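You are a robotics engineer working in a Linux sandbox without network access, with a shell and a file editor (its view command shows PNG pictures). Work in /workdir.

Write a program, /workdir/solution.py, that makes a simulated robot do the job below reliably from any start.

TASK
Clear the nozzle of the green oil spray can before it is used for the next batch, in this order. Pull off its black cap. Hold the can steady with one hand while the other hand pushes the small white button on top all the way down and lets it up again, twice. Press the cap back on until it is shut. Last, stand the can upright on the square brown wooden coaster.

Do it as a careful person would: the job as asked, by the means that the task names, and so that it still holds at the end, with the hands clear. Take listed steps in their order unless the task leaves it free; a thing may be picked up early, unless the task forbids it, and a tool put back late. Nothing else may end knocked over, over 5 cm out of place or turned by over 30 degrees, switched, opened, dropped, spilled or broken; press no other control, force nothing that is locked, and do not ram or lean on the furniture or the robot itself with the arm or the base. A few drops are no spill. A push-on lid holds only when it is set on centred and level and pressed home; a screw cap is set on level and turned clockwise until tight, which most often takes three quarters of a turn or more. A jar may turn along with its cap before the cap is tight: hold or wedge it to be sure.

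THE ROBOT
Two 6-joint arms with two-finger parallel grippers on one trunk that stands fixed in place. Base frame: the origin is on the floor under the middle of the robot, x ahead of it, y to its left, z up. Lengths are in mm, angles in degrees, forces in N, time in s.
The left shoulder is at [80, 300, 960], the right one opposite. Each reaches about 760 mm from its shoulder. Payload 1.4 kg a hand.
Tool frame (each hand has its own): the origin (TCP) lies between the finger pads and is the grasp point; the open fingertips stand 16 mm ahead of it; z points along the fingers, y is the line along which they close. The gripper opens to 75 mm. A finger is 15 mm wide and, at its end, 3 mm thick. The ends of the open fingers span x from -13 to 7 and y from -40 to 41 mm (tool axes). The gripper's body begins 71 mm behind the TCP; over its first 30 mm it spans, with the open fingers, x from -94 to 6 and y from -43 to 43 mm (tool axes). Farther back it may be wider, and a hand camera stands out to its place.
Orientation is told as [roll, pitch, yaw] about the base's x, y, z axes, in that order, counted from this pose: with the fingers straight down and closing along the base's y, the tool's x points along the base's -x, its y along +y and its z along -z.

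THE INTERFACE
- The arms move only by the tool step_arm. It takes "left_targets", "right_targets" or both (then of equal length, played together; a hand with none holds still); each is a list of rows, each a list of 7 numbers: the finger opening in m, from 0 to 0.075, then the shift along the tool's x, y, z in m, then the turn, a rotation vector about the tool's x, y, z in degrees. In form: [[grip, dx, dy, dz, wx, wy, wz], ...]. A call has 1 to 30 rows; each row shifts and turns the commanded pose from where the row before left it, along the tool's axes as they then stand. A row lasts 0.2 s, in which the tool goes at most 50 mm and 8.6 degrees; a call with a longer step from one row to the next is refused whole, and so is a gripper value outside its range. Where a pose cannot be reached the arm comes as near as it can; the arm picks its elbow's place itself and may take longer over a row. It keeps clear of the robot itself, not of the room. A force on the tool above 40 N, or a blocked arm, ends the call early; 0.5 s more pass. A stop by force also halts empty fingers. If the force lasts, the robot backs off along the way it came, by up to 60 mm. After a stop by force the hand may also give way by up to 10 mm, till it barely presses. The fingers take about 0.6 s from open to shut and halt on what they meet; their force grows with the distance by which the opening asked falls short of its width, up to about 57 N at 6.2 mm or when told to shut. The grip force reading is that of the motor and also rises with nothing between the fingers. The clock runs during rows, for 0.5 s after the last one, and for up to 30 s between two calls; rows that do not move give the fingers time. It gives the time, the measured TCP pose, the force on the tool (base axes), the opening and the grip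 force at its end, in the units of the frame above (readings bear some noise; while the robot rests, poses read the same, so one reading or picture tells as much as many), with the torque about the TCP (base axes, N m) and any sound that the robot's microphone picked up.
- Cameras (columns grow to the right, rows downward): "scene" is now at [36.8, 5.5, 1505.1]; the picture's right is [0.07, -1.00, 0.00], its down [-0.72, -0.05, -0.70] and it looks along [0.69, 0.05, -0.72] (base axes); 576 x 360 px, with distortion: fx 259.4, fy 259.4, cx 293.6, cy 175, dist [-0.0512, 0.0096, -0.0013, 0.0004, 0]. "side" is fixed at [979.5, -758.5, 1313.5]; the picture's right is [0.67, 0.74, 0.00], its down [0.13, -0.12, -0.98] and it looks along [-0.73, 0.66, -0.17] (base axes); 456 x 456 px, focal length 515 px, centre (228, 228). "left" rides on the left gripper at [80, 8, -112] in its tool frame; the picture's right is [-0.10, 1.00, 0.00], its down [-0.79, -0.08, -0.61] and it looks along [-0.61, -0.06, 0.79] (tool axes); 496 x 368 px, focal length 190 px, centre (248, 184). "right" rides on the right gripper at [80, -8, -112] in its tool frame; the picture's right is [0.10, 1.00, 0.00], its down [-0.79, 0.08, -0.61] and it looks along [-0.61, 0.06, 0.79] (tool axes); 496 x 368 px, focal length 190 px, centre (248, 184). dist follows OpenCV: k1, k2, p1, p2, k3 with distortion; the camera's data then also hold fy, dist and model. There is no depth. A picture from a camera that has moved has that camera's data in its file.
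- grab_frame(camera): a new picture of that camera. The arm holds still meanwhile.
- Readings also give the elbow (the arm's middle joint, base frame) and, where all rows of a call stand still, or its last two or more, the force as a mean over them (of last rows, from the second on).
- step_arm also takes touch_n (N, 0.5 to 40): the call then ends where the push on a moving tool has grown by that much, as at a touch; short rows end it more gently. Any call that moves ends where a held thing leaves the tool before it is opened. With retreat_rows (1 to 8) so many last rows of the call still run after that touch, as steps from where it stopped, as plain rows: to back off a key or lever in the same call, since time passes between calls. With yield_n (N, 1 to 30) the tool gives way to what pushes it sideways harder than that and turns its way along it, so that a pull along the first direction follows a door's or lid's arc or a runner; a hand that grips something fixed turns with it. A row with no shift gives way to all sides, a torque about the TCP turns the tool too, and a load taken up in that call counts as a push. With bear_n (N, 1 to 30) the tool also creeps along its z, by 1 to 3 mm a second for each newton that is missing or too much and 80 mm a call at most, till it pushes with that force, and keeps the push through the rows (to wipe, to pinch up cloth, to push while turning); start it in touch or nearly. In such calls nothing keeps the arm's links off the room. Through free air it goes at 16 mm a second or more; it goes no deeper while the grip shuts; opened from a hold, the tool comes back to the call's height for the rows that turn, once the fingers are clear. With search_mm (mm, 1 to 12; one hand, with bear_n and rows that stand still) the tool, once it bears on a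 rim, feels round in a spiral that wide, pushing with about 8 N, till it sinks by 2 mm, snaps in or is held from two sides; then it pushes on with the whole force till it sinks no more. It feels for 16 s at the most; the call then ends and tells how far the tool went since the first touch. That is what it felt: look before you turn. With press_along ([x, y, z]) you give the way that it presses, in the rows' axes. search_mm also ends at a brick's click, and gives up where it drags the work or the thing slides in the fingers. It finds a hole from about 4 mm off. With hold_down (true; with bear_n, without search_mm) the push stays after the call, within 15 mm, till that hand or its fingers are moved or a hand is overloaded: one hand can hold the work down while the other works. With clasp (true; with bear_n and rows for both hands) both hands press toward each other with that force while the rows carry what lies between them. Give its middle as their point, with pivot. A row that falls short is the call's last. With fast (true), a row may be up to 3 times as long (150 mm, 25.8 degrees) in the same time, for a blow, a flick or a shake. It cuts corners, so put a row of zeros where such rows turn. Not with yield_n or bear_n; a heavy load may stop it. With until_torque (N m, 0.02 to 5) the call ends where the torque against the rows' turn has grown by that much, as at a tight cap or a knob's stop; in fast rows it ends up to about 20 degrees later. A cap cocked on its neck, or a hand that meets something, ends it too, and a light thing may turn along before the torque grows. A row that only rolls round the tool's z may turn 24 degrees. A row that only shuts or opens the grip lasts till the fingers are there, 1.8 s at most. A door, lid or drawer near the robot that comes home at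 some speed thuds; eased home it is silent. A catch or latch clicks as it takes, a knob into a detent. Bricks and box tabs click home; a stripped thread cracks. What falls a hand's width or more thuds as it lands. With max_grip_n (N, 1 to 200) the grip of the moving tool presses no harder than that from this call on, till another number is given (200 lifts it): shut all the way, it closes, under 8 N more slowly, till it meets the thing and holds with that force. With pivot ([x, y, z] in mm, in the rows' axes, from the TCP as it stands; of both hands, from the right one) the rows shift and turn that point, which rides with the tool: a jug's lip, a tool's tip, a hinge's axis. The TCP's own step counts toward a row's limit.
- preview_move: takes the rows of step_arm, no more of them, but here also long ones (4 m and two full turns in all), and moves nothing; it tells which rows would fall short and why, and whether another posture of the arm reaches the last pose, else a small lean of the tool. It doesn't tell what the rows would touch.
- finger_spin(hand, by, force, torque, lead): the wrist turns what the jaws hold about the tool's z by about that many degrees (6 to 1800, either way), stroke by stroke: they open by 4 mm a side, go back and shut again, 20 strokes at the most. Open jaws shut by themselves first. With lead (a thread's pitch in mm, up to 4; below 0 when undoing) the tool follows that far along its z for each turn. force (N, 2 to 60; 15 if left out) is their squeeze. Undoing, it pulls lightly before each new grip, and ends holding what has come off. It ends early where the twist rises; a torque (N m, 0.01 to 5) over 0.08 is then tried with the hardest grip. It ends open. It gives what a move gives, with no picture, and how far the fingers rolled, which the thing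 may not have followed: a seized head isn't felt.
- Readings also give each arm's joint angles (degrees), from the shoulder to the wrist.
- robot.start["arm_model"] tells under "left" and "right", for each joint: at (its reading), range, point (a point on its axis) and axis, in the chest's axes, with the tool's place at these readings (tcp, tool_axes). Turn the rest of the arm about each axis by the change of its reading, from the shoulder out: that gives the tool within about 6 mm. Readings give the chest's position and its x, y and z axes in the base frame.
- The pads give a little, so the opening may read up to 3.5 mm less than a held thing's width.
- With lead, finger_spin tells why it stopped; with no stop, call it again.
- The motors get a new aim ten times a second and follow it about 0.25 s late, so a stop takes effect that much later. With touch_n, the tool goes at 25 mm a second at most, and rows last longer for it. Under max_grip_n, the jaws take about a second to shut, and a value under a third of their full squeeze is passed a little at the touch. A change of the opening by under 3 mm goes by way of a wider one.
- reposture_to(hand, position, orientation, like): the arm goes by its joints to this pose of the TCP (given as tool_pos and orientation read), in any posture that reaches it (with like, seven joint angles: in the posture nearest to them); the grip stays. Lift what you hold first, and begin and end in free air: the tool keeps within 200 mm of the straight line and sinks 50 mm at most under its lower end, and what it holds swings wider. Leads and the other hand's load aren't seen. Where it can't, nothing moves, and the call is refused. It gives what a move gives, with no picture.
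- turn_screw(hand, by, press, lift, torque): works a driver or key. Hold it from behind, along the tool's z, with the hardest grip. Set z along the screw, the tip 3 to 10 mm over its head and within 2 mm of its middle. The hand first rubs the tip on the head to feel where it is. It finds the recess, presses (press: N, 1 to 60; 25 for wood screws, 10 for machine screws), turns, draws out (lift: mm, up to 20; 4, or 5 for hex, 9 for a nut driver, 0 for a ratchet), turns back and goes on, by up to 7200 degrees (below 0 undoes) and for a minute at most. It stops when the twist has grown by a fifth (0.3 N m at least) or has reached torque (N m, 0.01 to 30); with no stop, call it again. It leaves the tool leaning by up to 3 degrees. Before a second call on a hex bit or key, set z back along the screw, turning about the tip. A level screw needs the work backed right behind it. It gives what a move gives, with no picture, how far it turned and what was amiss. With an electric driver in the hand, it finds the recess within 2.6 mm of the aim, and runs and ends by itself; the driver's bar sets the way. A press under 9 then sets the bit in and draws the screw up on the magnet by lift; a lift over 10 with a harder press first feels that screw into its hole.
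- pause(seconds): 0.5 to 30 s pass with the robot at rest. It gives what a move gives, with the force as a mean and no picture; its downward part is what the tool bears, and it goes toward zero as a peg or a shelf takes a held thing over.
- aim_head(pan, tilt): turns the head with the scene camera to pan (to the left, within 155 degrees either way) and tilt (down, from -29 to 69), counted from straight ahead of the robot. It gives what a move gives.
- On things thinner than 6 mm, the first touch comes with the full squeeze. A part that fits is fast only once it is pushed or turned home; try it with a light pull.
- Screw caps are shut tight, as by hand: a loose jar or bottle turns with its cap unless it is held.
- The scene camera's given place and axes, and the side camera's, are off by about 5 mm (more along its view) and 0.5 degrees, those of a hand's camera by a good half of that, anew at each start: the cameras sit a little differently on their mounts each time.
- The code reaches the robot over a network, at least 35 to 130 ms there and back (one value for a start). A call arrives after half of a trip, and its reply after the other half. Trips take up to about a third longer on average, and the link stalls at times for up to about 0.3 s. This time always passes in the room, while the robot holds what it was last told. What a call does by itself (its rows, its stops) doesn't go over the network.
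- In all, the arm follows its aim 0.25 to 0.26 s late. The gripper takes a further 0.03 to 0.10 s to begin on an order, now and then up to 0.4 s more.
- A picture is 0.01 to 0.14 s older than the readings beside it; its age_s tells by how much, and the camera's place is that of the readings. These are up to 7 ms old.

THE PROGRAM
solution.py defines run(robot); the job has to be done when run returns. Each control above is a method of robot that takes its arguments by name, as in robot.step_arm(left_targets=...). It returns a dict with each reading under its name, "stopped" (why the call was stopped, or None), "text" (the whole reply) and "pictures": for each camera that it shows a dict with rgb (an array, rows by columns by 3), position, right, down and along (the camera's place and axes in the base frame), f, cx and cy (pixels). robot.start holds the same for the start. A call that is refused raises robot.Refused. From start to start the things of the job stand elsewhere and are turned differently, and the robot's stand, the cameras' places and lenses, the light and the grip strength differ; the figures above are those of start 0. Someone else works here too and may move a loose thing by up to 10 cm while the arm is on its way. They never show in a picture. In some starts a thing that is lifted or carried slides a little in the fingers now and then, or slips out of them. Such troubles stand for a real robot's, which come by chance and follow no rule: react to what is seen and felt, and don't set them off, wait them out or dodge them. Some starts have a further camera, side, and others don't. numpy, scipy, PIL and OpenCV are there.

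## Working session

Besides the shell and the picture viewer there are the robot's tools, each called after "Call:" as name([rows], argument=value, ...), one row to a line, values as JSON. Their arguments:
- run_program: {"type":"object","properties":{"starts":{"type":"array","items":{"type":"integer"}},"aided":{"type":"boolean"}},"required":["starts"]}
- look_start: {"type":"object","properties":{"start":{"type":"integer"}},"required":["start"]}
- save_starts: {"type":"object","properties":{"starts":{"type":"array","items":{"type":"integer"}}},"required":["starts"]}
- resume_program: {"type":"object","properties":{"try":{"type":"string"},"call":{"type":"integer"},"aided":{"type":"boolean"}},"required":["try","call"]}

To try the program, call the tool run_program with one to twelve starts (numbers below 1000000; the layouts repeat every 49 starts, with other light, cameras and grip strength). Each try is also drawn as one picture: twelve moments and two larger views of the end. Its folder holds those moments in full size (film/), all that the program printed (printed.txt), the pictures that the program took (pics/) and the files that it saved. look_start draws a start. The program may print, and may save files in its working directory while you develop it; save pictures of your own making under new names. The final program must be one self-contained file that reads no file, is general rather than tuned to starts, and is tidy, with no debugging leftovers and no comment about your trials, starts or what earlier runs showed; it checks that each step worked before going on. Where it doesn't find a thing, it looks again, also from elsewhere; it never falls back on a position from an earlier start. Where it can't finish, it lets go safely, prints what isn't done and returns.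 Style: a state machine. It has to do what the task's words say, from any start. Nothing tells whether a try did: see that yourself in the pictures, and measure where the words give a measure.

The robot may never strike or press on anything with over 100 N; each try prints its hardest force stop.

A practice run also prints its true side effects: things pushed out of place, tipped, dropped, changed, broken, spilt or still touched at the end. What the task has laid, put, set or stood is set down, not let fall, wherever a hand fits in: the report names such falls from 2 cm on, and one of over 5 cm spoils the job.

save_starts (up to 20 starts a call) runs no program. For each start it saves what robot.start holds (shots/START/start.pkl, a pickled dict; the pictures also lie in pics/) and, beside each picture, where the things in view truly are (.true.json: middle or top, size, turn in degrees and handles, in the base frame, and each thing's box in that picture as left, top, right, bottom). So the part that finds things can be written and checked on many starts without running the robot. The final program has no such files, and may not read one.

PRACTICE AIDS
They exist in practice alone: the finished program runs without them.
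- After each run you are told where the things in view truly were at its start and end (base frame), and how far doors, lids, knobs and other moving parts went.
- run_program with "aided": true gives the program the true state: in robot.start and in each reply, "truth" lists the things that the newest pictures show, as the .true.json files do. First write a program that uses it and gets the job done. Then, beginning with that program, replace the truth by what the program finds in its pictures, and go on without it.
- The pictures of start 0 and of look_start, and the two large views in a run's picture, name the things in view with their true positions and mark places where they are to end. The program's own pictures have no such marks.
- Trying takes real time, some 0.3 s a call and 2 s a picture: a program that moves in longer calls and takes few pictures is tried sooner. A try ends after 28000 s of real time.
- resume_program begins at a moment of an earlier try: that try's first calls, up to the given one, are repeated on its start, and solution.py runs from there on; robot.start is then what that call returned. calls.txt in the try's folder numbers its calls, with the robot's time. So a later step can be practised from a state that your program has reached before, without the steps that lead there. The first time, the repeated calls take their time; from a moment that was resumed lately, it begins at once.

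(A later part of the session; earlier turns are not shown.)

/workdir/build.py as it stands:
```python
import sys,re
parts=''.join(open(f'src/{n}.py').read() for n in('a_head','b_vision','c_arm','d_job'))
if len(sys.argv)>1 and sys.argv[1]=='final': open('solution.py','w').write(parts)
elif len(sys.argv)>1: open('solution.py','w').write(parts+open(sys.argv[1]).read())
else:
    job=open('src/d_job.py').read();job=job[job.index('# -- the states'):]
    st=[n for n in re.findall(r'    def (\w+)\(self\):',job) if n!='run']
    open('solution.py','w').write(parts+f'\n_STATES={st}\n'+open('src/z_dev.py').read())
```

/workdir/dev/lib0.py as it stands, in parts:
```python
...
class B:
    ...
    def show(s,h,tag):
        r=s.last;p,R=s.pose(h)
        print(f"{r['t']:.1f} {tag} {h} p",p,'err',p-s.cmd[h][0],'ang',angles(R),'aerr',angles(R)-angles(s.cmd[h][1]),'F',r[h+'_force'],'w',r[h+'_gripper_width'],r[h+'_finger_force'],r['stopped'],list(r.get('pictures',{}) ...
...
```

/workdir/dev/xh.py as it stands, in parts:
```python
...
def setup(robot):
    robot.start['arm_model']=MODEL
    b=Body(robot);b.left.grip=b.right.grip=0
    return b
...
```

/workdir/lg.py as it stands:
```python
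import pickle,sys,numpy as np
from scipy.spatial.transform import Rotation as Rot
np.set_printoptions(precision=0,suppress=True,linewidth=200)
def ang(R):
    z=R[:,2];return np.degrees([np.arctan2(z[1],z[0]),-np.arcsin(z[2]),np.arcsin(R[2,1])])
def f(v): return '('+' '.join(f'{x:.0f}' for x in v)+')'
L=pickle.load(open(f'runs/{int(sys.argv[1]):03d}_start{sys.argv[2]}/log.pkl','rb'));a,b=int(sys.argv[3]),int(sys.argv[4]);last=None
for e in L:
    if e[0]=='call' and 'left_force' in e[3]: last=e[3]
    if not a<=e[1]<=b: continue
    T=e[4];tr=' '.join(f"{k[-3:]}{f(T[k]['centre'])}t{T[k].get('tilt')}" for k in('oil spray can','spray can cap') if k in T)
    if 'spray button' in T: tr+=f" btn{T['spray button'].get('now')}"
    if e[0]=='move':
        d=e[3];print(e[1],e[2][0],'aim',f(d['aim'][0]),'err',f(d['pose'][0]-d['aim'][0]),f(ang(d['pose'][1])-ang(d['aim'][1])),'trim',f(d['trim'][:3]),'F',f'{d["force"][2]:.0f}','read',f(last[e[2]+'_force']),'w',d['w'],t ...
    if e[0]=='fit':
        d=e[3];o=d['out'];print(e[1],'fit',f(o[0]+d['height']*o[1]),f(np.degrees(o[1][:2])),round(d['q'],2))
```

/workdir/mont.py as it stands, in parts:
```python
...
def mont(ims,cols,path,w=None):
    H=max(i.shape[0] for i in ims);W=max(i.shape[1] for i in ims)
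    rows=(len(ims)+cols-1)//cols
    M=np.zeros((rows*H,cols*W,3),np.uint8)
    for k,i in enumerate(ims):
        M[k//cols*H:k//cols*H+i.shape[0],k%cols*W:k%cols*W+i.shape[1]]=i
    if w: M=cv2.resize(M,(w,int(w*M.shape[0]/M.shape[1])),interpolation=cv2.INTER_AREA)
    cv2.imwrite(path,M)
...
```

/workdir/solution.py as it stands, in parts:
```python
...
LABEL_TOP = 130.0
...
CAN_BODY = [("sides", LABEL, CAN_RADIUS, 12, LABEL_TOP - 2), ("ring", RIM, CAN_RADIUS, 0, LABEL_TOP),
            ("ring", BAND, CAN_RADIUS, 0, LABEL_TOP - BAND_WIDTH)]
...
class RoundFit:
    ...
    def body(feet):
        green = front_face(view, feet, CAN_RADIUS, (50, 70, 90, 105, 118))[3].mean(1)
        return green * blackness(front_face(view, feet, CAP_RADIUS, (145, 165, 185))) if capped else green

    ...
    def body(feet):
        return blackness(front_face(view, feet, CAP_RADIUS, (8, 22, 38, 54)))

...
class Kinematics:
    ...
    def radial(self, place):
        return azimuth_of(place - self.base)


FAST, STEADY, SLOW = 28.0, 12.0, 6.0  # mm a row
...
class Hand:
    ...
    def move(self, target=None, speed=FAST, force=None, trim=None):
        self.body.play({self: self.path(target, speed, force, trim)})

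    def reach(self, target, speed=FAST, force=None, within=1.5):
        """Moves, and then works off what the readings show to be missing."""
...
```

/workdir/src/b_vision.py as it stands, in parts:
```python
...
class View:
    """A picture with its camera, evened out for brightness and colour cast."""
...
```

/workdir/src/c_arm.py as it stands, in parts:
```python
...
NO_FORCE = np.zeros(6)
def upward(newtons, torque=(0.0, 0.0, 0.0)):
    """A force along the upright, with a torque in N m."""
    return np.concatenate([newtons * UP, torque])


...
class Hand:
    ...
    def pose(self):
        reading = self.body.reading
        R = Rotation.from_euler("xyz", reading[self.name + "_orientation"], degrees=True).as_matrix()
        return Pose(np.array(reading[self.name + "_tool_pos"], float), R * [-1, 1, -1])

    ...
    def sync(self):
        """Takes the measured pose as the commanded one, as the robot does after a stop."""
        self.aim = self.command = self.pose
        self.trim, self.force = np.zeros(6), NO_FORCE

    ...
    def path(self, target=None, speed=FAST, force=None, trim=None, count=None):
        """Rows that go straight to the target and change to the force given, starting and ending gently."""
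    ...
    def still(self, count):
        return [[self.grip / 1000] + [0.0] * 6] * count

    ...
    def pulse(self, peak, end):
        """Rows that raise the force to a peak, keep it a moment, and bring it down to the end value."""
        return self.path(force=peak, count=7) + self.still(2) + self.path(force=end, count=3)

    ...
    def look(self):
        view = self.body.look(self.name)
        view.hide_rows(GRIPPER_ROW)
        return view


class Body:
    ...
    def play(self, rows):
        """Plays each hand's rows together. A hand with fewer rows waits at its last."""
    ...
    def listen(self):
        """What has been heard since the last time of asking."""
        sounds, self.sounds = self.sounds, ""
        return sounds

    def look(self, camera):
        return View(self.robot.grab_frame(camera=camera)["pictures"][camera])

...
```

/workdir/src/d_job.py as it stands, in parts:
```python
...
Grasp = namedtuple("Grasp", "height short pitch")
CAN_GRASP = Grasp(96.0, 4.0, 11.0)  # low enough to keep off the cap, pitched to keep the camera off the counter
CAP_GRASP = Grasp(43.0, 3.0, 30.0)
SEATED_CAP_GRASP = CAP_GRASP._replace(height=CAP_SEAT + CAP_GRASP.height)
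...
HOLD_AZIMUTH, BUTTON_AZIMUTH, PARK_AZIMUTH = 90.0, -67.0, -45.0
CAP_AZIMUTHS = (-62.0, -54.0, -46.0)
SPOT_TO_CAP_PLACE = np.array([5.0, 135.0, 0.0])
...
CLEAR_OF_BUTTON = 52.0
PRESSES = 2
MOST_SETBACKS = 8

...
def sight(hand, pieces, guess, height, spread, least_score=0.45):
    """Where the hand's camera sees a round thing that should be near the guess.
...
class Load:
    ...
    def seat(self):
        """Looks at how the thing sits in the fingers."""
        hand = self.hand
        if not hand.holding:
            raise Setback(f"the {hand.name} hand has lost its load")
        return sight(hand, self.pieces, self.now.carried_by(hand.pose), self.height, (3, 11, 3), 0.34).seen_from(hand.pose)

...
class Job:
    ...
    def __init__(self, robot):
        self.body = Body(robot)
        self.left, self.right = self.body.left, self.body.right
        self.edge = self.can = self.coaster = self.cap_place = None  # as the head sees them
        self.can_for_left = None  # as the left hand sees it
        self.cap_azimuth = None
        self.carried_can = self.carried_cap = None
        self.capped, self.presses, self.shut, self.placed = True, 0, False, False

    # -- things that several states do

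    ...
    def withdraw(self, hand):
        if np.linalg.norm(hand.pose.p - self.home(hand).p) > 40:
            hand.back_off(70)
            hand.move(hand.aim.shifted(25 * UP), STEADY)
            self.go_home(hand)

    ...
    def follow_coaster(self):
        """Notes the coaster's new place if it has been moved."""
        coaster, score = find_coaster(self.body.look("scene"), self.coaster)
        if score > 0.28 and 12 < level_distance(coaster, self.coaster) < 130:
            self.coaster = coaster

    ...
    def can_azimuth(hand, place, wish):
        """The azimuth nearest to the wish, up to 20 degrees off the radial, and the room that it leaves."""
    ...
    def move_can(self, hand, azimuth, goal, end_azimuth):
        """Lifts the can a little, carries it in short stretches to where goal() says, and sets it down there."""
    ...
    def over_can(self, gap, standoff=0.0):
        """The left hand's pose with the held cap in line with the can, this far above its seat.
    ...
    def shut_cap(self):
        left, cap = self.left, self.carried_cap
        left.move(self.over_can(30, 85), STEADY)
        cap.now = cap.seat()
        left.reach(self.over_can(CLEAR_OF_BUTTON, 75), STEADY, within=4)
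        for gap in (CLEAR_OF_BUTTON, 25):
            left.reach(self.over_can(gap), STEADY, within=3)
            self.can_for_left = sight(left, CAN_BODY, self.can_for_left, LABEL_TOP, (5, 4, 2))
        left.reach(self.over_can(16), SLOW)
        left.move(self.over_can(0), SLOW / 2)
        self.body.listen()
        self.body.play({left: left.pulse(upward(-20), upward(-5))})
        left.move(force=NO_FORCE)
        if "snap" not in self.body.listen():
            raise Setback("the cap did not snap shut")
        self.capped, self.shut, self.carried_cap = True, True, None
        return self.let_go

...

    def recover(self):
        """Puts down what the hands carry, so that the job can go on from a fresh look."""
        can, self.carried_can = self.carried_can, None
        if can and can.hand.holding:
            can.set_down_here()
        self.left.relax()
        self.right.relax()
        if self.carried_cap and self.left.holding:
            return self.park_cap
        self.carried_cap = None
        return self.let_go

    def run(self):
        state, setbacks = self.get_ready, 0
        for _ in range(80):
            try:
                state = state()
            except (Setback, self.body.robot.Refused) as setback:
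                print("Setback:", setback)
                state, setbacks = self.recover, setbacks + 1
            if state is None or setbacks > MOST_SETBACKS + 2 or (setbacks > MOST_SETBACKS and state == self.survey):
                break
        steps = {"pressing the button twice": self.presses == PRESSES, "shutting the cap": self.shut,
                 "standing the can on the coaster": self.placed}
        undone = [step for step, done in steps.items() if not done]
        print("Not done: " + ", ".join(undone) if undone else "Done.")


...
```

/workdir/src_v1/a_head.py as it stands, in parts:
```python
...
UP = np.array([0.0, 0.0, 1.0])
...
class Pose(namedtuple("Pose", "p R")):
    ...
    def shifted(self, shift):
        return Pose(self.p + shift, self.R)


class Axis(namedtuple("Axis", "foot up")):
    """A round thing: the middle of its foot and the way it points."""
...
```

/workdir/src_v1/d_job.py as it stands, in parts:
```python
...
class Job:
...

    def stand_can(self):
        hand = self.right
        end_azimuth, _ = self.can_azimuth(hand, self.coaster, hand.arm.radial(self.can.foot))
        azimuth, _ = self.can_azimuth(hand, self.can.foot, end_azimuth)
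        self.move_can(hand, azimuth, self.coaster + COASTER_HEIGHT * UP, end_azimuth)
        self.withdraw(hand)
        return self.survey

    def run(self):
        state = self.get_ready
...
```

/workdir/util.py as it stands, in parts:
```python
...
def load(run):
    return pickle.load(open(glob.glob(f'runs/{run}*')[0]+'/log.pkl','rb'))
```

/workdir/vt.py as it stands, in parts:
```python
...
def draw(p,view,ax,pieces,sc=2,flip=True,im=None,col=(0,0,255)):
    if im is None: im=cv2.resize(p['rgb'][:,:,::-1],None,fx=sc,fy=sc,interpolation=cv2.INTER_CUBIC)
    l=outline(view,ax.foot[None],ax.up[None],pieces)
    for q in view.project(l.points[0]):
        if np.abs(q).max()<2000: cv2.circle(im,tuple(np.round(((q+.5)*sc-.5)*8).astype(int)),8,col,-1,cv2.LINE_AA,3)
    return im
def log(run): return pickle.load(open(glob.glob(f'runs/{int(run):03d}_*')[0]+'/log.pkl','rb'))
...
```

```bash
cd /workdir && cat > show.py <<'E'
exec(open('vt.py').read())
# show.py RUN start:n ...
ims=[];run=int(sys.argv[1])
for a in sys.argv[2:]:
    s,n=map(int,a.split(':'))
    L=pickle.load(open(f'runs/{run:03d}_start{s}/log.pkl','rb'))
    es=[e for e in L if e[0]=='fit' and e[1]<=n];e=[x for x in es if x[1]==es[-1][1]][0]
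    p=e[2][1];v=View(p);d=e[3]
    im=draw(p,v,Axis(*d['guess']),d['pieces'],col=(255,0,0))
    im=draw(p,v,Axis(*d['out']),d['pieces'],im=im)
    ims.append(cv2.rotate(im[:640,220:780],cv2.ROTATE_180));print(s,e[1],round(d['q'],2),end='; ')
mont(ims,4,'v/a.png',1600)
E
python show.py 21 1:143 24:154 32:166 46:139 21:102 2:91 2:125 2:208; grep -h -A12 "^#1[0-9][0-9].*shut_cap" runs/021_start1/dev.txt | head -14 | cut -c1-170; python lg.py 21 2 84 100 | cut -c1-200
```

```text
1 143 0.22; 24 154 0.14; 32 166 0.16; 46 139 0.24; 21 102 0.58; 2 87 0.63; 2 125 0.38; 2 208 0.42; #136 t=164 shut_cap ay can[501, 103, 1016]t0 an cap[498, 243, 996]t0 oaster[553, -94, 944]t0
  #138 fit left [ 475.6  177.7 1139. ] d [-2.  -2.5  1. ] lean [1.7 1.1] q 0.65
  #143 fit left [ 505.9  105.6 1055.8] d [-6.6  1.9  0. ] lean [ 2.7 -0.7] q 0.22
  #143 fit left [ 499.9  100.6 1091.2] d [-12.7  -3.   35.4] lean [-6.9  2.2] q 0.27
  SETBACK the left hand does not see what it is after
#143 t=172 recover ay can[501, 103, 1016]t0 an cap[501, 112, 1156]t12 oaster[553, -94, 944]t0
#145 t=175 park_cap ay can[501, 103, 1016]t0 an cap[501, 112, 1156]t12 oaster[553, -94, 944]t0
  #147 fit left [ 512.4  111.  1152.9] d [-0.8  1.1 -0.7] lean [-3.   9.9] q 0.54
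  #150 fit left [ 511.3  236.1 1006. ] d [-2.1  1.1 -0.5] lean [ 3.  -1.6] q 0.76
  #154 fit left [511.1 241.7 978.7] d [-2.2  0.9 -0.4] lean [ 3.8 -1.9] q 0.74
  #161 fit left [513.3 237.5 966.1] d [ 1.3 -2.3 -2.8] lean [ 4.8 -1.1] q 0.82
#162 t=195 fetch_cap ay can[501, 104, 1016]t0 an cap[506, 247, 971]t0 oaster[553, -94, 944]t0
  #165 fit left [509.4 230.2 965.3] d [  6.9 -16.8 -17.7] lean [2.5 1.2] q 0.88
--
84 l aim (416 102 1115) err (3 1 -1) (1 -0 0) trim (-18 -14 10) F 0 read (2 2 -4) w 74.6 can(407 113 1016)t1 cap(407 112 1105)t1
85 l aim (416 102 1115) err (1 1 -1) (1 0 0) trim (-21 -15 11) F 0 read (6 2 -2) w 74.5 can(405 114 1017)t1 cap(406 113 1105)t1
86 l aim (416 102 1115) err (0 2 -1) (0 0 0) trim (-22 -16 12) F 0 read (-2 5 -8) w 74.5 can(404 114 1017)t1 cap(405 114 1105)t1
87 fit (412 102 1116) (-1 -3) 0.63
88 l aim (410 104 1116) err (5 -0 -1) (0 -0 0) trim (-22 -16 12) F 0 read (7 1 -1) w 74.5 can(403 115 1017)t1 cap(404 114 1105)t1
89 l aim (410 104 1116) err (1 1 -1) (0 0 0) trim (-26 -16 13) F 0 read (10 3 -0) w 74.5 can(399 117 1017)t1 cap(400 116 1106)t1
90 l aim (410 104 1116) err (1 1 -1) (0 -0 0) trim (-27 -17 14) F 0 read (12 2 0) w 74.4 can(398 117 1018)t1 cap(399 116 1106)t1
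91 l aim (410 104 1116) err (-5 -5 7) (-1 -1 1) trim (-27 -17 14) F 0 read (4 2 -3) w 56.0 can(400 117 1016)t1 cap(396 111 1111)t5
92 l aim (390 79 1182) err (0 0 0) (0 0 0) trim (0 0 0) F 0 read (-0 0 -2) w 0.0 can(402 114 1017)t1 cap(411 132 1099)t30
92 r aim (396 114 1048) err (0 0 0) (0 0 0) trim (0 0 0) F 0 read (-0 0 1) w 55.0 can(402 114 1017)t1 cap(411 132 1099)t30
93 l aim (390 79 1182) err (-0 -0 0) (0 0 0) trim (0 0 0) F 0 read (-1 1 -2) w 0.0 can(402 114 1017)t1 cap(411 132 1099)t30
94 r aim (396 114 1048) err (0 0 0) (0 0 0) trim (0 0 0) F 0 read (-0 0 2) w 55.0 can(402 114 1017)t1 cap(411 132 1099)t30
95 l aim (390 79 1182) err (-0 -0 0) (0 0 0) trim (0 0 0) F 0 read (-0 2 -1) w 0.0 can(402 114 1017)t1 cap(411 132 1099)t30
96 l aim (390 79 1182) err (-0 -0 0) (0 -0 0) trim (0 0 0) F 0 read (0 2 0) w 75.0 can(402 114 1017)t1 cap(411 132 1099)t30
97 l aim (363 139 1207) err (3 -1 -4) (-0 0 -0) trim (0 0 0) F 0 read (-0 -1 -3) w 75.0 can(402 114 1017)t1 cap(411 132 1099)t30
98 l aim (363 139 1232) err (-0 0 -0) (0 -0 0) trim (0 0 0) F 0 read (-4 -1 -6) w 75.0 can(402 114 1017)t1 cap(411 132 1099)t30
99 l aim (335 330 1110) err (0 -1 2) (-1 -0 -0) trim (0 0 0) F 0 read (-1 0 1) w 75.0 can(402 114 1017)t1 cap(411 132 1099)t30
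100 r aim (396 114 1048) err (0 0 0) (0 0 0) trim (0 0 0) F 0 read (0 0 1) w 55.0 can(402 114 1017)t1 cap(411 132 1099)t30
```

View /workdir/v/a.png

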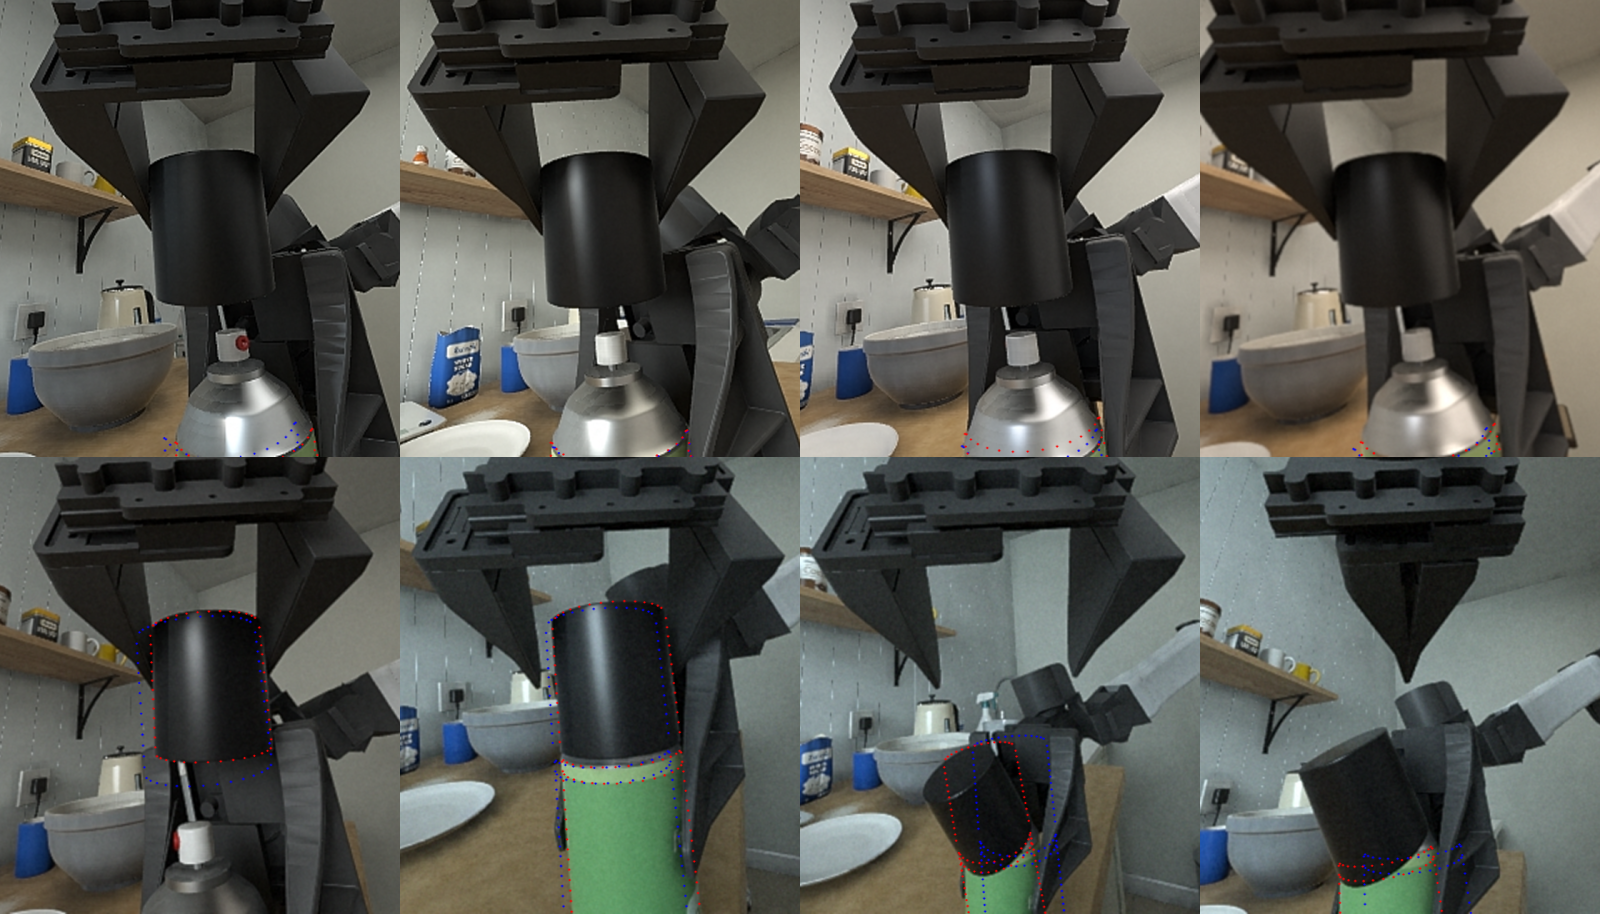

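```bash
cd /workdir && python - <<'E'
p='/workdir/src/d_job.py';s=open(p).read()
s=s.replace('CAN_GRASP = Grasp(96.0, 4.0, 11.0)','CAN_GRASP = Grasp(95.0, 6.0, 11.0)')
s=s.replace('CAP_GRASP = Grasp(43.0, 3.0, 30.0)','CAP_GRASP = Grasp(48.0, 6.0, 28.0)  # high enough to keep off the other hand\'s fingers')
s=s.replace('CAP_AZIMUTHS = (-62.0, -54.0, -46.0)','CAP_AZIMUTHS = (-65.0, -58.0, -50.0)')
s=s.replace('''score > 0.28 and 12 < level''','''score > 0.28 and 30 < level''')
old=s[s.index('        left.move(self.over_can(30, 85), STEADY)'):s.index('        left.reach(self.over_can(16), SLOW)')]
new='''        left.reach(self.over_can(30, 85), STEADY, within=5)
        cap.now = cap.seat()
        self.can_for_left = sight(left, CAN_BODY, self.can_for_left, LABEL_TOP, (7, 5, 2))
        left.reach(self.over_can(CLEAR_OF_BUTTON, 70), STEADY, within=4)
        left.reach(self.over_can(CLEAR_OF_BUTTON), STEADY, within=4)
        left.reach(self.over_can(24), SLOW, within=3)
        self.can_for_left = sight(left, CAN_BODY, self.can_for_left, LABEL_TOP, (5, 4, 2), 0.38)
'''
s=s.replace(old,new)
s=s.replace('''    def recover(self):''','''    def stand_can(self):
        hand = self.right
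        end_azimuth, _ = self.can_azimuth(hand, self.coaster, hand.arm.radial(self.can.foot))
        azimuth, _ = self.can_azimuth(hand, self.can.foot, end_azimuth)
        self.move_can(hand, azimuth, self.coaster_top, end_azimuth)
        self.withdraw(hand)
        return self.survey

    def recover(self):''')
old=s[s.index('    def run(self):'):s.index('        steps = {')]
new='''    # -- the machine

    def attempt(self, state):
        try:
            return state()
        except (Setback, self.body.robot.Refused) as setback:
            print("Setback:", setback)
            self.setbacks += 1
            return self.recover

    def give_up(self):
        if self.attempt(self.recover) == self.park_cap:
            self.attempt(self.park_cap)
        self.attempt(self.let_go)

    def run(self):
        state = self.get_ready
        for _ in range(MOST_STEPS):
            state = self.attempt(state)
            if state is None or self.setbacks > MOST_SETBACKS:
                break
        if state:
            self.give_up()
'''
s=s.replace(old,new)
s=s.replace('MOST_SETBACKS = 8','MOST_STEPS, MOST_SETBACKS = 60, 6')
s=s.replace('''        self.capped, self.presses, self.shut, self.placed = True, 0, False, False
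''','''        self.capped, self.presses, self.shut, self.placed = True, 0, False, False
        self.setbacks = 0
''')
open(p,'w').write(s)
s=open('build.py').read().replace("job=job[job.index('# -- the states'):]","job=job[job.index('# -- the states'):job.index('# -- the machine')]");open('build.py','w').write(s)
E
python build.py; python -m pyflakes solution.py 2>/dev/null | head; python lg.py 21 2 66 84 | cut -c1-180
```

```text
66 r aim (408 110 1048) err (1 1 0) (0 -0 0) trim (2 2 -2) F 0 read (-1 -2 -0) w 55.0 can(416 109 1016)t0 cap(416 109 1105)t0
67 l aim (370 171 1191) err (-0 2 -1) (1 0 0) trim (0 0 0) F 0 read (-4 -1 -7) w 75.0 can(416 109 1016)t0 cap(416 109 1105)t0
68 fit (432 87 1105) (1 -8) 0.58
69 l aim (377 182 1186) err (-1 0 1) (0 -1 -0) trim (0 0 0) F 0 read (-4 1 -5) w 75.0 can(416 109 1016)t0 cap(416 109 1105)t0
70 l aim (417 114 1126) err (-2 2 4) (0 -0 0) trim (0 0 0) F 0 read (-2 2 0) w 75.0 can(416 109 1016)t0 cap(416 109 1105)t0
71 l aim (417 114 1126) err (-0 0 -0) (0 -0 0) trim (2 -1 -4) F 0 read (2 1 4) w 75.0 can(416 109 1016)t0 cap(416 109 1105)t0
72 fit (424 98 1113) (-1 -4) 0.6
73 l aim (423 101 1113) err (6 3 -6) (1 1 0) trim (2 -1 -4) F 0 read (4 1 3) w 75.0 can(416 109 1016)t0 cap(416 109 1105)t0
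74 l aim (423 101 1113) err (5 2 -4) (1 0 1) trim (-3 -4 1) F 0 read (5 -0 2) w 74.8 can(416 110 1016)t0 cap(416 109 1105)t0
75 l aim (423 101 1113) err (3 2 -3) (1 0 1) trim (-8 -6 5) F 0 read (2 1 -2) w 74.8 can(415 110 1016)t0 cap(415 110 1105)t0
76 l aim (423 101 1113) err (2 2 -2) (1 0 0) trim (-11 -8 7) F 0 read (1 2 -5) w 74.6 can(414 110 1016)t0 cap(414 110 1105)t0
77 fit (421 99 1114) (-1 -3) 0.62
78 l aim (420 101 1115) err (3 2 -1) (1 1 0) trim (-11 -8 7) F 0 read (8 -1 4) w 74.6 can(412 111 1016)t0 cap(413 111 1105)t0
79 l aim (420 101 1115) err (1 2 -1) (1 0 0) trim (-13 -10 8) F 0 read (7 0 2) w 74.6 can(411 112 1016)t0 cap(411 111 1105)t0
80 l aim (420 101 1115) err (1 2 -1) (1 0 0) trim (-14 -12 9) F 0 read (-1 4 -5) w 74.6 can(410 112 1016)t0 cap(410 111 1105)t0
81 l aim (420 101 1115) err (1 2 -1) (1 0 0) trim (-15 -14 9) F 0 read (4 2 -1) w 74.6 can(410 112 1016)t0 cap(410 111 1105)t0
82 fit (417 99 1115) (-2 -3) 0.63
83 l aim (416 102 1115) err (4 1 -1) (1 -0 1) trim (-15 -14 9) F 0 read (5 2 -1) w 74.6 can(408 112 1016)t0 cap(409 112 1105)t0
84 l aim (416 102 1115) err (3 1 -1) (1 -0 0) trim (-18 -14 10) F 0 read (2 2 -4) w 74.6 can(407 113 1016)t1 cap(407 112 1105)t1
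```

Call:
run_program(starts=[1,24,32,2,21,46,38,3], aided=true)

```text
start 1: the program ran to its end; ended at 245 s after 206 calls; force stops 0; side effects: none; picture: runs/022_start1/film.png
truly, at the start (base frame, mm): oil spray can middle [548.0, 131.0, 1016.0], turned -132.0 degrees; wooden coaster middle [553.0, -94.0, 944.0], turned -90.0 degrees; spray can cap middle [548.0, 131.0, 1104.0], turned -132.0 degrees; right baking cupboard door middle [518.0, -346.0, 525.0], turned to 0.0 degrees (shut 0.0, open 108.0)
truly, at the end (base frame, mm): oil spray can middle [556.0, -100.0, 1025.0], turned -118.0 degrees; wooden coaster middle [553.0, -94.0, 944.0], turned -90.0 degrees; spray can cap middle [556.0, -100.0, 1113.0], turned -120.0 degrees
truly, parts that move: right baking cupboard door turns from 0 (shut) to 108 (open) degrees: 0 at the start, 0 to 0 on the way, 0 at the end; spray button slides from 0 (shut) to 3 (open) mm: -0 at the start, -0 to 2.7 on the way, -0 at the end
Done.

start 24: the program ran to its end; ended at 243 s after 202 calls; force stops 0; side effects: none; picture: runs/022_start24/film.png
truly, at the start (base frame, mm): oil spray can middle [609.0, 57.0, 1016.0], turned 15.0 degrees; wooden coaster middle [643.0, -84.0, 944.0], turned -179.0 degrees; spray can cap middle [609.0, 57.0, 1104.0], turned 15.0 degrees; right baking cupboard door middle [568.0, -396.0, 525.0], turned to 0.0 degrees (shut 0.0, open 108.0)
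truly, at the end (base frame, mm): oil spray can middle [643.0, -81.0, 1025.0], turned 35.0 degrees; wooden coaster middle [643.0, -84.0, 944.0], turned -179.0 degrees; spray can cap middle [643.0, -81.0, 1113.0], turned 34.0 degrees
truly, parts that move: right baking cupboard door turns from 0 (shut) to 108 (open) degrees: 0 at the start, 0 to 0 on the way, 0 at the end; spray button slides from 0 (shut) to 3 (open) mm: -0 at the start, -0 to 2.2 on the way, -0 at the end
Done.

start 32: the program ran to its end; ended at 260 s after 230 calls; force stops 0; side effects: none; picture: runs/022_start32/film.png
truly, at the start (base frame, mm): oil spray can middle [550.0, -139.0, 1016.0], turned 25.0 degrees; wooden coaster middle [584.0, -301.0, 944.0], turned 78.0 degrees; spray can cap middle [550.0, -139.0, 1104.0], turned 25.0 degrees; right baking cupboard door middle [468.0, -446.0, 525.0], turned to 0.0 degrees (shut 0.0, open 108.0)
truly, at the end (base frame, mm): oil spray can middle [576.0, -290.0, 1025.0], turned 71.0 degrees; wooden coaster middle [584.0, -301.0, 944.0], turned 78.0 degrees; spray can cap middle [576.0, -290.0, 1113.0], turned 72.0 degrees
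truly, parts that move: right baking cupboard door turns from 0 (shut) to 108 (open) degrees: 0 at the start, 0 to 0 on the way, 0 at the end; spray button slides from 0 (shut) to 3 (open) mm: -0 at the start, -0 to 1.8 on the way, -0 at the end; top drawer slides from 0 (shut) to 615 (open) mm: 0 at the start, 0 to 0 on the way, 0 at the end; kettle switch turns from 0 (shut) to 14 (open) degrees: 0 at the start, 0 to 0 on the way, 0 at the end
Done.

start 2: the program ran to its end; ended at 300 s after 259 calls; force stops 0; side effects: none; picture: runs/022_start2/film.png
truly, at the start (base frame, mm): oil spray can middle [568.0, 90.0, 1016.0], turned -62.0 degrees; wooden coaster middle [511.0, -225.0, 944.0], turned -22.0 degrees; spray can cap middle [568.0, 90.0, 1104.0], turned -62.0 degrees
truly, at the end (base frame, mm): oil spray can middle [508.0, -226.0, 1025.0], turned -48.0 degrees; wooden coaster middle [512.0, -225.0, 944.0], turned -22.0 degrees; spray can cap middle [508.0, -226.0, 1113.0], turned -50.0 degrees; measuring jug middle [715.0, -490.0, 1012.0], turned -70.0 degrees
truly, parts that move: kitchen scale tare button slides from 0 (shut) to 2 (open) mm: -0 at the start, -0 to -0 on the way, -0 at the end; spray button slides from 0 (shut) to 3 (open) mm: -0 at the start, -0 to 3 on the way, -0 at the end; top drawer slides from 0 (shut) to 615 (open) mm: 0 at the start, 0 to 0 on the way, 0 at the end
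#195 stand_can slid [ 6.5 -3.4 -6.9] 4
Done.

start 21: the program ran to its end; ended at 281 s after 237 calls; force stops 0; side effects: none; picture: runs/022_start21/film.png
truly, at the start (base frame, mm): oil spray can middle [615.0, 145.0, 1016.0], turned 96.0 degrees; wooden coaster middle [631.0, -333.0, 944.0], turned 73.0 degrees; spray can cap middle [615.0, 145.0, 1104.0], turned 96.0 degrees; right baking cupboard door middle [518.0, -446.0, 525.0], turned to 0.0 degrees (shut 0.0, open 108.0)
truly, at the end (base frame, mm): oil spray can middle [634.0, -326.0, 1025.0], turned 117.0 degrees; wooden coaster middle [632.0, -333.0, 944.0], turned 73.0 degrees; spray can cap middle [634.0, -326.0, 1113.0], turned 115.0 degrees
truly, parts that move: right baking cupboard door turns from 0 (shut) to 108 (open) degrees: 0 at the start, 0 to 0 on the way, 0 at the end; top drawer slides from 0 (shut) to 615 (open) mm: 0 at the start, 0 to 0 on the way, 0 at the end; spray button slides from 0 (shut) to 3 (open) mm: -0 at the start, -0 to 2.3 on the way, -0 at the end; kettle switch turns from 0 (shut) to 14 (open) degrees: 0 at the start, 0 to 0 on the way, 0 at the end
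Done.

start 46: the program ran to its end; ended at 249 s after 208 calls; force stops 0; side effects: none; picture: runs/022_start46/film.png
truly, at the start (base frame, mm): oil spray can middle [430.0, 125.0, 1016.0], turned -18.0 degrees; wooden coaster middle [404.0, -216.0, 944.0], turned -180.0 degrees; spray can cap middle [430.0, 125.0, 1104.0], turned -18.0 degrees
truly, at the end (base frame, mm): oil spray can middle [398.0, -212.0, 1025.0], turned -5.0 degrees; wooden coaster middle [404.0, -216.0, 944.0], turned -180.0 degrees; spray can cap middle [398.0, -212.0, 1113.0], turned -2.0 degrees; measuring jug middle [715.0, -490.0, 1012.0], turned -70.0 degrees
truly, parts that move: spray button slides from 0 (shut) to 3 (open) mm: -0 at the start, -0 to 3 on the way, -0 at the end; top drawer slides from 0 (shut) to 615 (open) mm: 0 at the start, 0 to 0 on the way, 0 at the end
Done.

start 38: the program ran to its end; ended at 246 s after 209 calls; force stops 0; side effects: none; picture: runs/022_start38/film.png
truly, at the start (base frame, mm): oil spray can middle [604.0, 97.0, 1016.0], turned -136.0 degrees; wooden coaster middle [650.0, -102.0, 944.0], turned -149.0 degrees; spray can cap middle [604.0, 97.0, 1104.0], turned -136.0 degrees; right baking cupboard door middle [568.0, -396.0, 525.0], turned to 0.0 degrees (shut 0.0, open 108.0)
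truly, at the end (base frame, mm): oil spray can middle [653.0, -101.0, 1025.0], turned -118.0 degrees; wooden coaster middle [650.0, -102.0, 944.0], turned -149.0 degrees; spray can cap middle [653.0, -101.0, 1113.0], turned -121.0 degrees
truly, parts that move: right baking cupboard door turns from 0 (shut) to 108 (open) degrees: 0 at the start, 0 to 0 on the way, 0 at the end; spray button slides from 0 (shut) to 3 (open) mm: -0 at the start, -0 to 1.9 on the way, -0 at the end; top drawer slides from 0 (shut) to 615 (open) mm: 0 at the start, 0 to 0 on the way, 0 at the end
Done.

start 3: the program ran to its end; ended at 284 s after 248 calls; force stops 0; side effects: none; picture: runs/022_start3/film.png
truly, at the start (base frame, mm): oil spray can middle [466.0, 72.0, 1016.0], turned -34.0 degrees; wooden coaster middle [565.0, -168.0, 944.0], turned -117.0 degrees; spray can cap middle [466.0, 72.0, 1104.0], turned -34.0 degrees
truly, at the end (base frame, mm): oil spray can middle [566.0, -166.0, 1025.0], turned -21.0 degrees; wooden coaster middle [566.0, -168.0, 944.0], turned -117.0 degrees; spray can cap middle [566.0, -166.0, 1113.0], turned -21.0 degrees
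truly, parts that move: spray button slides from 0 (shut) to 3 (open) mm: -0 at the start, -0 to 3 on the way, -0 at the end; top drawer slides from 0 (shut) to 615 (open) mm: 0 at the start, 0 to 0 on the way, 0 at the end; kitchen scale tare button slides from 0 (shut) to 2 (open) mm: -0 at the start, -0 to -0 on the way, -0 at the end
Done.
```

```bash
cd /workdir && cat dev/xh.py; ls dev; grep -n "click" runs/022_start{32,38,24}/dev.txt; for s in 32 38; do n=$(grep click runs/022_start$s/dev.txt | head -1 | sed 's/ *#\([0-9]*\).*/\1/'); python lg.py 22 $s $((n-2)) $((n+1)) | cut -c1-200; grep -n "" runs/022_start$s/calls.txt | sed -n "$((n-1)),$((n+1))p" | cut -c1-150; done; tail -30 dev/$(ls -t dev | head -1)
```

```text
MODEL={'left': {'at': [-0.29, 7.73, 0.0, 117.98, 54.96, 90.27, -0.22], 'range': [[-148.0, 173.0], [-88.0, 118.0], [0.0, 0.0], [2.0, 175.0], [-88.0, 88.0], [2.0, 178.0], [-118.0, 118.0]], 'point': [[60.0, 300.0, -40.9], [80.0, 300.1, 0.0], [80.0, 300.1, 0.0], [115.5, 300.3, 261.6], [349.5, 301.4, 167.3], [388.1, 301.6, 92.9], [348.2, 301.6, 58.0]], 'axis': [[0.0, 0.0, -1.0], [-0.005, 1.0, 0.0], [0.0, 0.0, 0.0], [-0.005, 1.0, 0.0], [-0.005, 1.0, 0.0], [0.9999, 0.005, -0.0117], [0.0117, -0.0046, 0.9999]], 'slides': [False, False, False, False, False, False, False], 'tcp': [302.7, 302.2, -72.4], 'tool_axes': [[-0.9999, -0.0012, 0.0117], [-0.0012, 1.0, 0.0046], [-0.0117, 0.0046, -0.9999]]}, 'right': {'at': [0.34, 7.77, 0.0, 118.27, 53.23, 89.71, -0.21], 'range': [[-148.0, 173.0], [-88.0, 118.0], [0.0, 0.0], [2.0, 175.0], [-88.0, 88.0], [2.0, 178.0], [-118.0, 118.0]], 'point': [[60.0, -300.0, -40.9], [80.0, -299.9, 0.0], [80.0, -299.9, 0.0], [115.7, -299.6, 261.6], [349.1, -298.3, 166.0], [389.5, -298.1, 92.5], [350.5, -298.1, 56.7]], 'axis': [[0.0, 0.0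, 1.0], [-0.0059, 1.0, 0.0], [0.0, 0.0, 0.0], [-0.0059, 1.0, 0.0], [-0.0059, 1.0, 0.0], [-0.9999, -0.0059, -0.0128], [0.0128, 0.0052, -0.9999]], 'slides': [False, False, False, False, False, False, False], 'tcp': [308.2, -297.8, -74.9], 'tool_axes': [[-0.9999, -0.0096, -0.0128], [-0.0096, 0.9999, 0.0051], [0.0128, 0.0052, -0.9999]]}}
import pickle
np.set_printoptions(precision=1,suppress=True,linewidth=200)
def setup(robot):
    robot.start['arm_model']=MODEL
    b=Body(robot);b.left.grip=b.right.grip=0
    return b
def rep(b,tag):
    T={t['name']:t for t in b.reading.get('truth') or []}
    print(tag,'Lerr',b.left.pose.p-b.left.aim.p,'F',b.reading['left_force'],'T',b.reading['left_wrist_torque'],[(T[k]['centre'],T[k]['tilt']) for k in('oil spray can','spray can cap') if k in T],b.listen())
e1.py
e2.py
e3.py
e4.py
e5.py
e6.py
e7.py
e8.py
e9.py
lib0.py
lib1.py
lib2.py
x1.py
x2.py
x3.py
x4.py
xh.py
runs/022_start32/dev.txt:32:  #110 None ['heard: click']
runs/022_start32/dev.txt:35:  #123 None ['heard: click']
runs/022_start38/dev.txt:32:  #106 None ['heard: click']
runs/022_start38/dev.txt:35:  #117 None ['heard: click']
runs/022_start24/dev.txt:30:  #96 None ['heard: click']
runs/022_start24/dev.txt:33:  #109 None ['heard: click']
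108 fit (467 83 1107) (2 -1) 0.61
109 l aim (466 81 1108) err (-1 1 0) (0 0 -0) trim (-2 1 2) F 0 read (4 -1 2) w 0.0 can(459 86 1016)t0 cap(463 229 971)t0 btn-0.0
110 l aim (466 81 1108) err (-1 2 -8) (0 1 -1) trim (-2 1 2) F -12 read (-2 -2 7) w 0.0 can(459 86 1016)t0 cap(463 229 971)t0 btn1.8
111 l aim (466 81 1108) err (-2 2 -3) (-0 -0 -0) trim (-2 1 2) F 0 read (4 0 -0) w 0.0 can(459 86 1016)t0 cap(463 229 971)t0 btn-0.0
109:109 121.2 s step_arm
110:110 124.1 s step_arm
111:111 125.9 s step_arm
104 fit (563 83 1115) (-3 -2) 0.61
105 l aim (563 84 1115) err (2 -1 -1) (0 1 -1) trim (1 -2 -3) F 0 read (2 0 2) w 0.0 can(554 86 1016)t0 cap(566 233 971)t0 btn-0.0
106 l aim (563 84 1115) err (2 -1 -7) (-0 1 -1) trim (1 -2 -3) F -10 read (-3 -0 7) w 0.0 can(554 86 1016)t0 cap(566 233 971)t0 btn1.9
107 l aim (563 84 1115) err (3 -1 -1) (-0 -0 -0) trim (1 -2 -3) F 0 read (4 -1 3) w 0.0 can(554 86 1016)t0 cap(566 233 971)t0 btn-0.0
105:105 118.6 s step_arm
106:106 121.7 s step_arm
107:107 123.5 s step_arm

MODEL={'left': {'at': [-0.29, 7.73, 0.0, 117.98, 54.96, 90.27, -0.22], 'range': [[-148.0, 173.0], [-88.0, 118.0], [0.0, 0.0], [2.0, 175.0], [-88.0, 88.0], [2.0, 178.0], [-118.0, 118.0]], 'point': [[60.0, 300.0, -40.9], [80.0, 300.1, 0.0], [80.0, 300.1, 0.0], [115.5, 300.3, 261.6], [349.5, 301.4, 167.3], [388.1, 301.6, 92.9], [348.2, 301.6, 58.0]], 'axis': [[0.0, 0.0, -1.0], [-0.005, 1.0, 0.0], [0.0, 0.0, 0.0], [-0.005, 1.0, 0.0], [-0.005, 1.0, 0.0], [0.9999, 0.005, -0.0117], [0.0117, -0.0046, 0.9999]], 'slides': [False, False, False, False, False, False, False], 'tcp': [302.7, 302.2, -72.4], 'tool_axes': [[-0.9999, -0.0012, 0.0117], [-0.0012, 1.0, 0.0046], [-0.0117, 0.0046, -0.9999]]}, 'right': {'at': [0.34, 7.77, 0.0, 118.27, 53.23, 89.71, -0.21], 'range': [[-148.0, 173.0],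 [-88.0, 118.0], [0.0, 0.0], [2.0, 175.0], [-88.0, 88.0], [2.0, 178.0], [-118.0, 118.0]], 'point': [[60.0, -300.0, -40.9], [80.0, -299.9, 0.0], [80.0, -299.9, 0.0], [115.7, -299.6, 261.6], [349.1, -298.3, 166.0], [389.5, -298.1, 92.5], [350.5, -298.1, 56.7]], 'axis': [[0.0, 0.0, 1.0], [-0.0059, 1.0, 0.0], [0.0, 0.0, 0.0], [-0.0059, 1.0, 0.0], [-0.0059, 1.0, 0.0], [-0.9999, -0.0059, -0.0128], [0.0128, 0.0052, -0.9999]], 'slides': [False, False, False, False, False, False, False], 'tcp': [308.2, -297.8, -74.9], 'tool_axes': [[-0.9999, -0.0096, -0.0128], [-0.0096, 0.9999, 0.0051], [0.0128, 0.0052, -0.9999]]}}
import pickle
np.set_printoptions(precision=1,suppress=True,linewidth=200)
def setup(robot):
    robot.start['arm_model']=MODEL
    b=Body(robot);b.left.grip=b.right.grip=0
    return b
def rep(b,tag):
    T={t['name']:t for t in b.reading.get('truth') or []}
    print(tag,'Lerr',b.left.pose.p-b.left.aim.p,'F',b.reading['left_force'],'T',b.reading['left_wrist_torque'],[(T[k]['centre'],T[k]['tilt']) for k in('oil spray can','spray can cap') if k in T],b.listen())
def run(robot):
    b=setup(robot);L,R=b.left,b.right
    try:
        R.set_grip(OPEN);a=R.aim
        R.reach(Pose(a.p-9*UP-2*heading(90),turn(np.radians(4)*heading(180))@a.R),SLOW);R.set_grip(0)
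        b.look('right');b.look('left');print(R.width,L.width)
        b.play({L:L.path(force=upward(7),count=4),R:R.path(force=upward(-7),count=4)});rep(b,'pull')
        for F in (11,14,17,20,23,26):
            b.play({L:L.path(force=upward(F),count=6)+L.still(1)+L.path(force=upward(7),count=4),R:R.path(force=upward(-F+1),count=6)+R.still(1)+R.path(force=upward(-7),count=4)});rep(b,F)
            if L.pose.p[2]-L.aim.p[2]>15: break
    except Setback as e: print(e)
```

```bash
cd /workdir && (cat dev/xh.py; cat <<'E'

def btn(b): 
    T={t['name']:t for t in b.reading.get('truth') or []}
    return T.get('spray button',{}).get('now')
def run(robot):
    b=setup(robot);L,R=b.left,b.right
    b.look('left')
    try:
        for F in (4,6,8,10,11,12,13,14,15,16,18):
            L.move(force=upward(-F));print(F,'btn',btn(b),'lag',round(np.linalg.norm(L.command.p-L.pose.p)),'dz',round(L.pose.p[2]-L.aim.p[2],1),b.reading['left_force'],b.listen())
    except Setback as e: print(F,e,btn(b))
    L.move(L.pose.shifted(12*UP));L.move(L.aim.shifted(-6*UP));z0=L.pose.p[2]
    print('up',btn(b))
    for k in range(3):
        down=(L.pose.R.T@-UP).tolist()
        r=robot.step_arm(left_targets=L.still(20),bear_n=22,press_along=down,hold_down=True);b.reading=r
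        print('bear',btn(b),r['stopped'],L.pose.p[2]-z0,r['left_force'],[l for l in r['text'].split('\n') if not l.startswith(('left_','right_','chest','head','t:'))])
E
) > dev/x5.py && python build.py dev/x5.py
```

```text
(no output)
```

Call:
resume_program(try="runs/022_start32", call=109, aided=true)

```text
start 32: the program ran to its end; ended at 147 s after 17 calls; force stops 0; side effects: oil spray is still touched; oil spray button is still touched; picture: runs/023_start32/film.png
truly, at the start (base frame, mm): oil spray can middle [550.0, -139.0, 1016.0], turned 25.0 degrees; wooden coaster middle [584.0, -301.0, 944.0], turned 78.0 degrees; spray can cap middle [550.0, -139.0, 1104.0], turned 25.0 degrees; right baking cupboard door middle [468.0, -446.0, 525.0], turned to 0.0 degrees (shut 0.0, open 108.0)
truly, at the end (base frame, mm): oil spray can middle [463.0, 82.0, 1016.0], turned 60.0 degrees; spray button middle [464.0, 81.0, 1099.0], slid to 2.7 (shut 0.0, open 3.0); wooden coaster middle [584.0, -301.0, 944.0], turned 78.0 degrees; spray can cap middle [463.0, 229.0, 971.0], turned 82.0 degrees; side plate middle [800.0, -25.0, 950.0], turned -90.0 degrees; cooling rack middle [820.0, 300.0, 949.0], turned -90.0 degrees
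truly, parts that move: right baking cupboard door turns from 0 (shut) to 108 (open) degrees: 0 at the start, 0 to 0 on the way, 0 at the end; top drawer slides from 0 (shut) to 615 (open) mm: 0 at the start, 0 to 0 on the way, 0 at the end; spray button slides from 0 (shut) to 3 (open) mm: -0 at the start, -0 to 3 on the way, 2.7 at the end
4 btn -0.0 lag 24 dz -3.9 [-3.4, -0.8, 0.6] 
6 btn -0.0 lag 37 dz -4.4 [-0.1, -1.1, 3.6] 
8 btn 0.3 lag 50 dz -5.1 [0.7, -0.4, 7.2] 
10 btn 1.2 lag 63 dz -6.5 [0.4, -0.8, 7.4] 
11 btn 1.6 lag 68 dz -7.5 [-0.5, -1.1, 7.8] heard: click
12 btn 2.3 lag 74 dz -8.7 [1.3, -1.6, 11.2] 
13 btn 2.7 lag 80 dz -9.8 [1.1, -1.3, 11.9] 
14 btn 2.9 lag 86 dz -10.3 [0.2, -2.4, 10.8] 
15 btn 3.0 lag 92 dz -10.6 [3.0, -2.2, 14.3] 
16 btn 3.0 lag 98 dz -11.0 [1.1, -2.3, 13.5] 
18 stopped in row 2 (left hand): the arm was blocked; the commanded pose is now the measured one -0.0
up -0.0
bear 2.3 None -10.599999999999909 [-4.0, 2.2, 11.3] ["left joints allow a turn about the tool's z of: [100.0, -140.0]", 'heard: click', 'stops so far: 1']
bear 0.2 stopped in row 20 (left hand): the arm was blocked; the commanded pose is now the measured one -5.599999999999909 [-2.2, 0.3, 3.7] ["left joints allow a turn about the tool's z of: [100.0, -130.0]", 'stops so far: 2', 'stopped in row 20 (left hand): the arm was blocked; the commanded pose is now the measured one']
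bear 2.7 None -11.899999999999864 [0.3, -0.4, 11.6] ["left joints allow a turn about the tool's z of: [100.0, -130.0]", 'heard: click', 'stops so far: 2']
```

```bash
cd /workdir && (cat dev/xh.py; cat <<'E'

def btn(b): 
    T={t['name']:t for t in b.reading.get('truth') or []}
    return T.get('spray button',{}).get('now')
def run(robot):
    b=setup(robot);L,R=b.left,b.right
    b.look('left');a=L.aim
    for F in (22,26,30,35,40,46):
        try:
            b.play({L:L.pulse(upward(-F),upward(-12))});print(F,'btn',btn(b),b.reading['left_force'],b.listen(),L.pose.p-a.p)
            L.move(force=NO_FORCE)
        except Setback as e: print(F,e,btn(b));break
E
) > dev/x5.py && python build.py dev/x5.py
```

```text
(no output)
```

Call:
resume_program(try="runs/022_start32", call=109, aided=true)

```text
start 32: the program ran to its end; ended at 147 s after 10 calls; force stops 0; side effects: oil spray is still touched; oil spray button is still touched; picture: runs/024_start32/film.png
truly, at the start (base frame, mm): oil spray can middle [550.0, -139.0, 1016.0], turned 25.0 degrees; wooden coaster middle [584.0, -301.0, 944.0], turned 78.0 degrees; spray can cap middle [550.0, -139.0, 1104.0], turned 25.0 degrees; right baking cupboard door middle [468.0, -446.0, 525.0], turned to 0.0 degrees (shut 0.0, open 108.0)
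truly, at the end (base frame, mm): oil spray can middle [458.0, 86.0, 1016.0], turned 61.0 degrees; spray button middle [458.0, 87.0, 1101.0], slid to -0.0 (shut 0.0, open 3.0); wooden coaster middle [584.0, -301.0, 944.0], turned 78.0 degrees; spray can cap middle [463.0, 229.0, 971.0], turned 82.0 degrees; side plate middle [800.0, -25.0, 950.0], turned -90.0 degrees; cooling rack middle [820.0, 300.0, 949.0], turned -90.0 degrees
truly, parts that move: right baking cupboard door turns from 0 (shut) to 108 (open) degrees: 0 at the start, 0 to 0 on the way, 0 at the end; spray button slides from 0 (shut) to 3 (open) mm: -0 at the start, -0 to 2.5 on the way, -0 at the end
22 btn 2.4 [0.5, -0.4, 9.7] heard: click [-1.5  0.6 -8.9]
26 btn 2.2 [1.0, -1.4, 11.1] heard: click [-1.2  1.2 -8.8]
30 btn 2.5 [2.9, -1.7, 11.1] heard: click [-2.   1.4 -9. ]
35 btn 2.3 [-2.6, -0.4, 7.7] heard: click [-2.4  1.2 -8.8]
40 stopped in row 13 (left hand): the arm was blocked; the commanded pose is now the measured one -0.0
```

```bash
cd /workdir && (cat dev/xh.py; cat <<'E'

def btn(b): 
    T={t['name']:t for t in b.reading.get('truth') or []}
    return T.get('spray button',{}).get('now')
def run(robot):
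    b=setup(robot);L,R=b.left,b.right
    b.look('left');a=L.aim
    for tn in (14,17,20,23):
        L.reach(a.shifted(3*UP),SLOW)
        rows=np.array(L.path(force=upward(-30),count=15)).tolist();t0=b.reading['t']
        r=robot.step_arm(left_targets=rows,touch_n=tn);b.reading=r;L.sync()
        print(tn,'btn',btn(b),r['stopped'],round(r['t']-t0,1),L.pose.p-a.p,r['left_force'],[l for l in r['text'].split('\n') if not l.startswith(('left','right_','chest','head','t:','stop'))])
E
) > dev/x5.py && python build.py dev/x5.py
```

```text
(no output)
```

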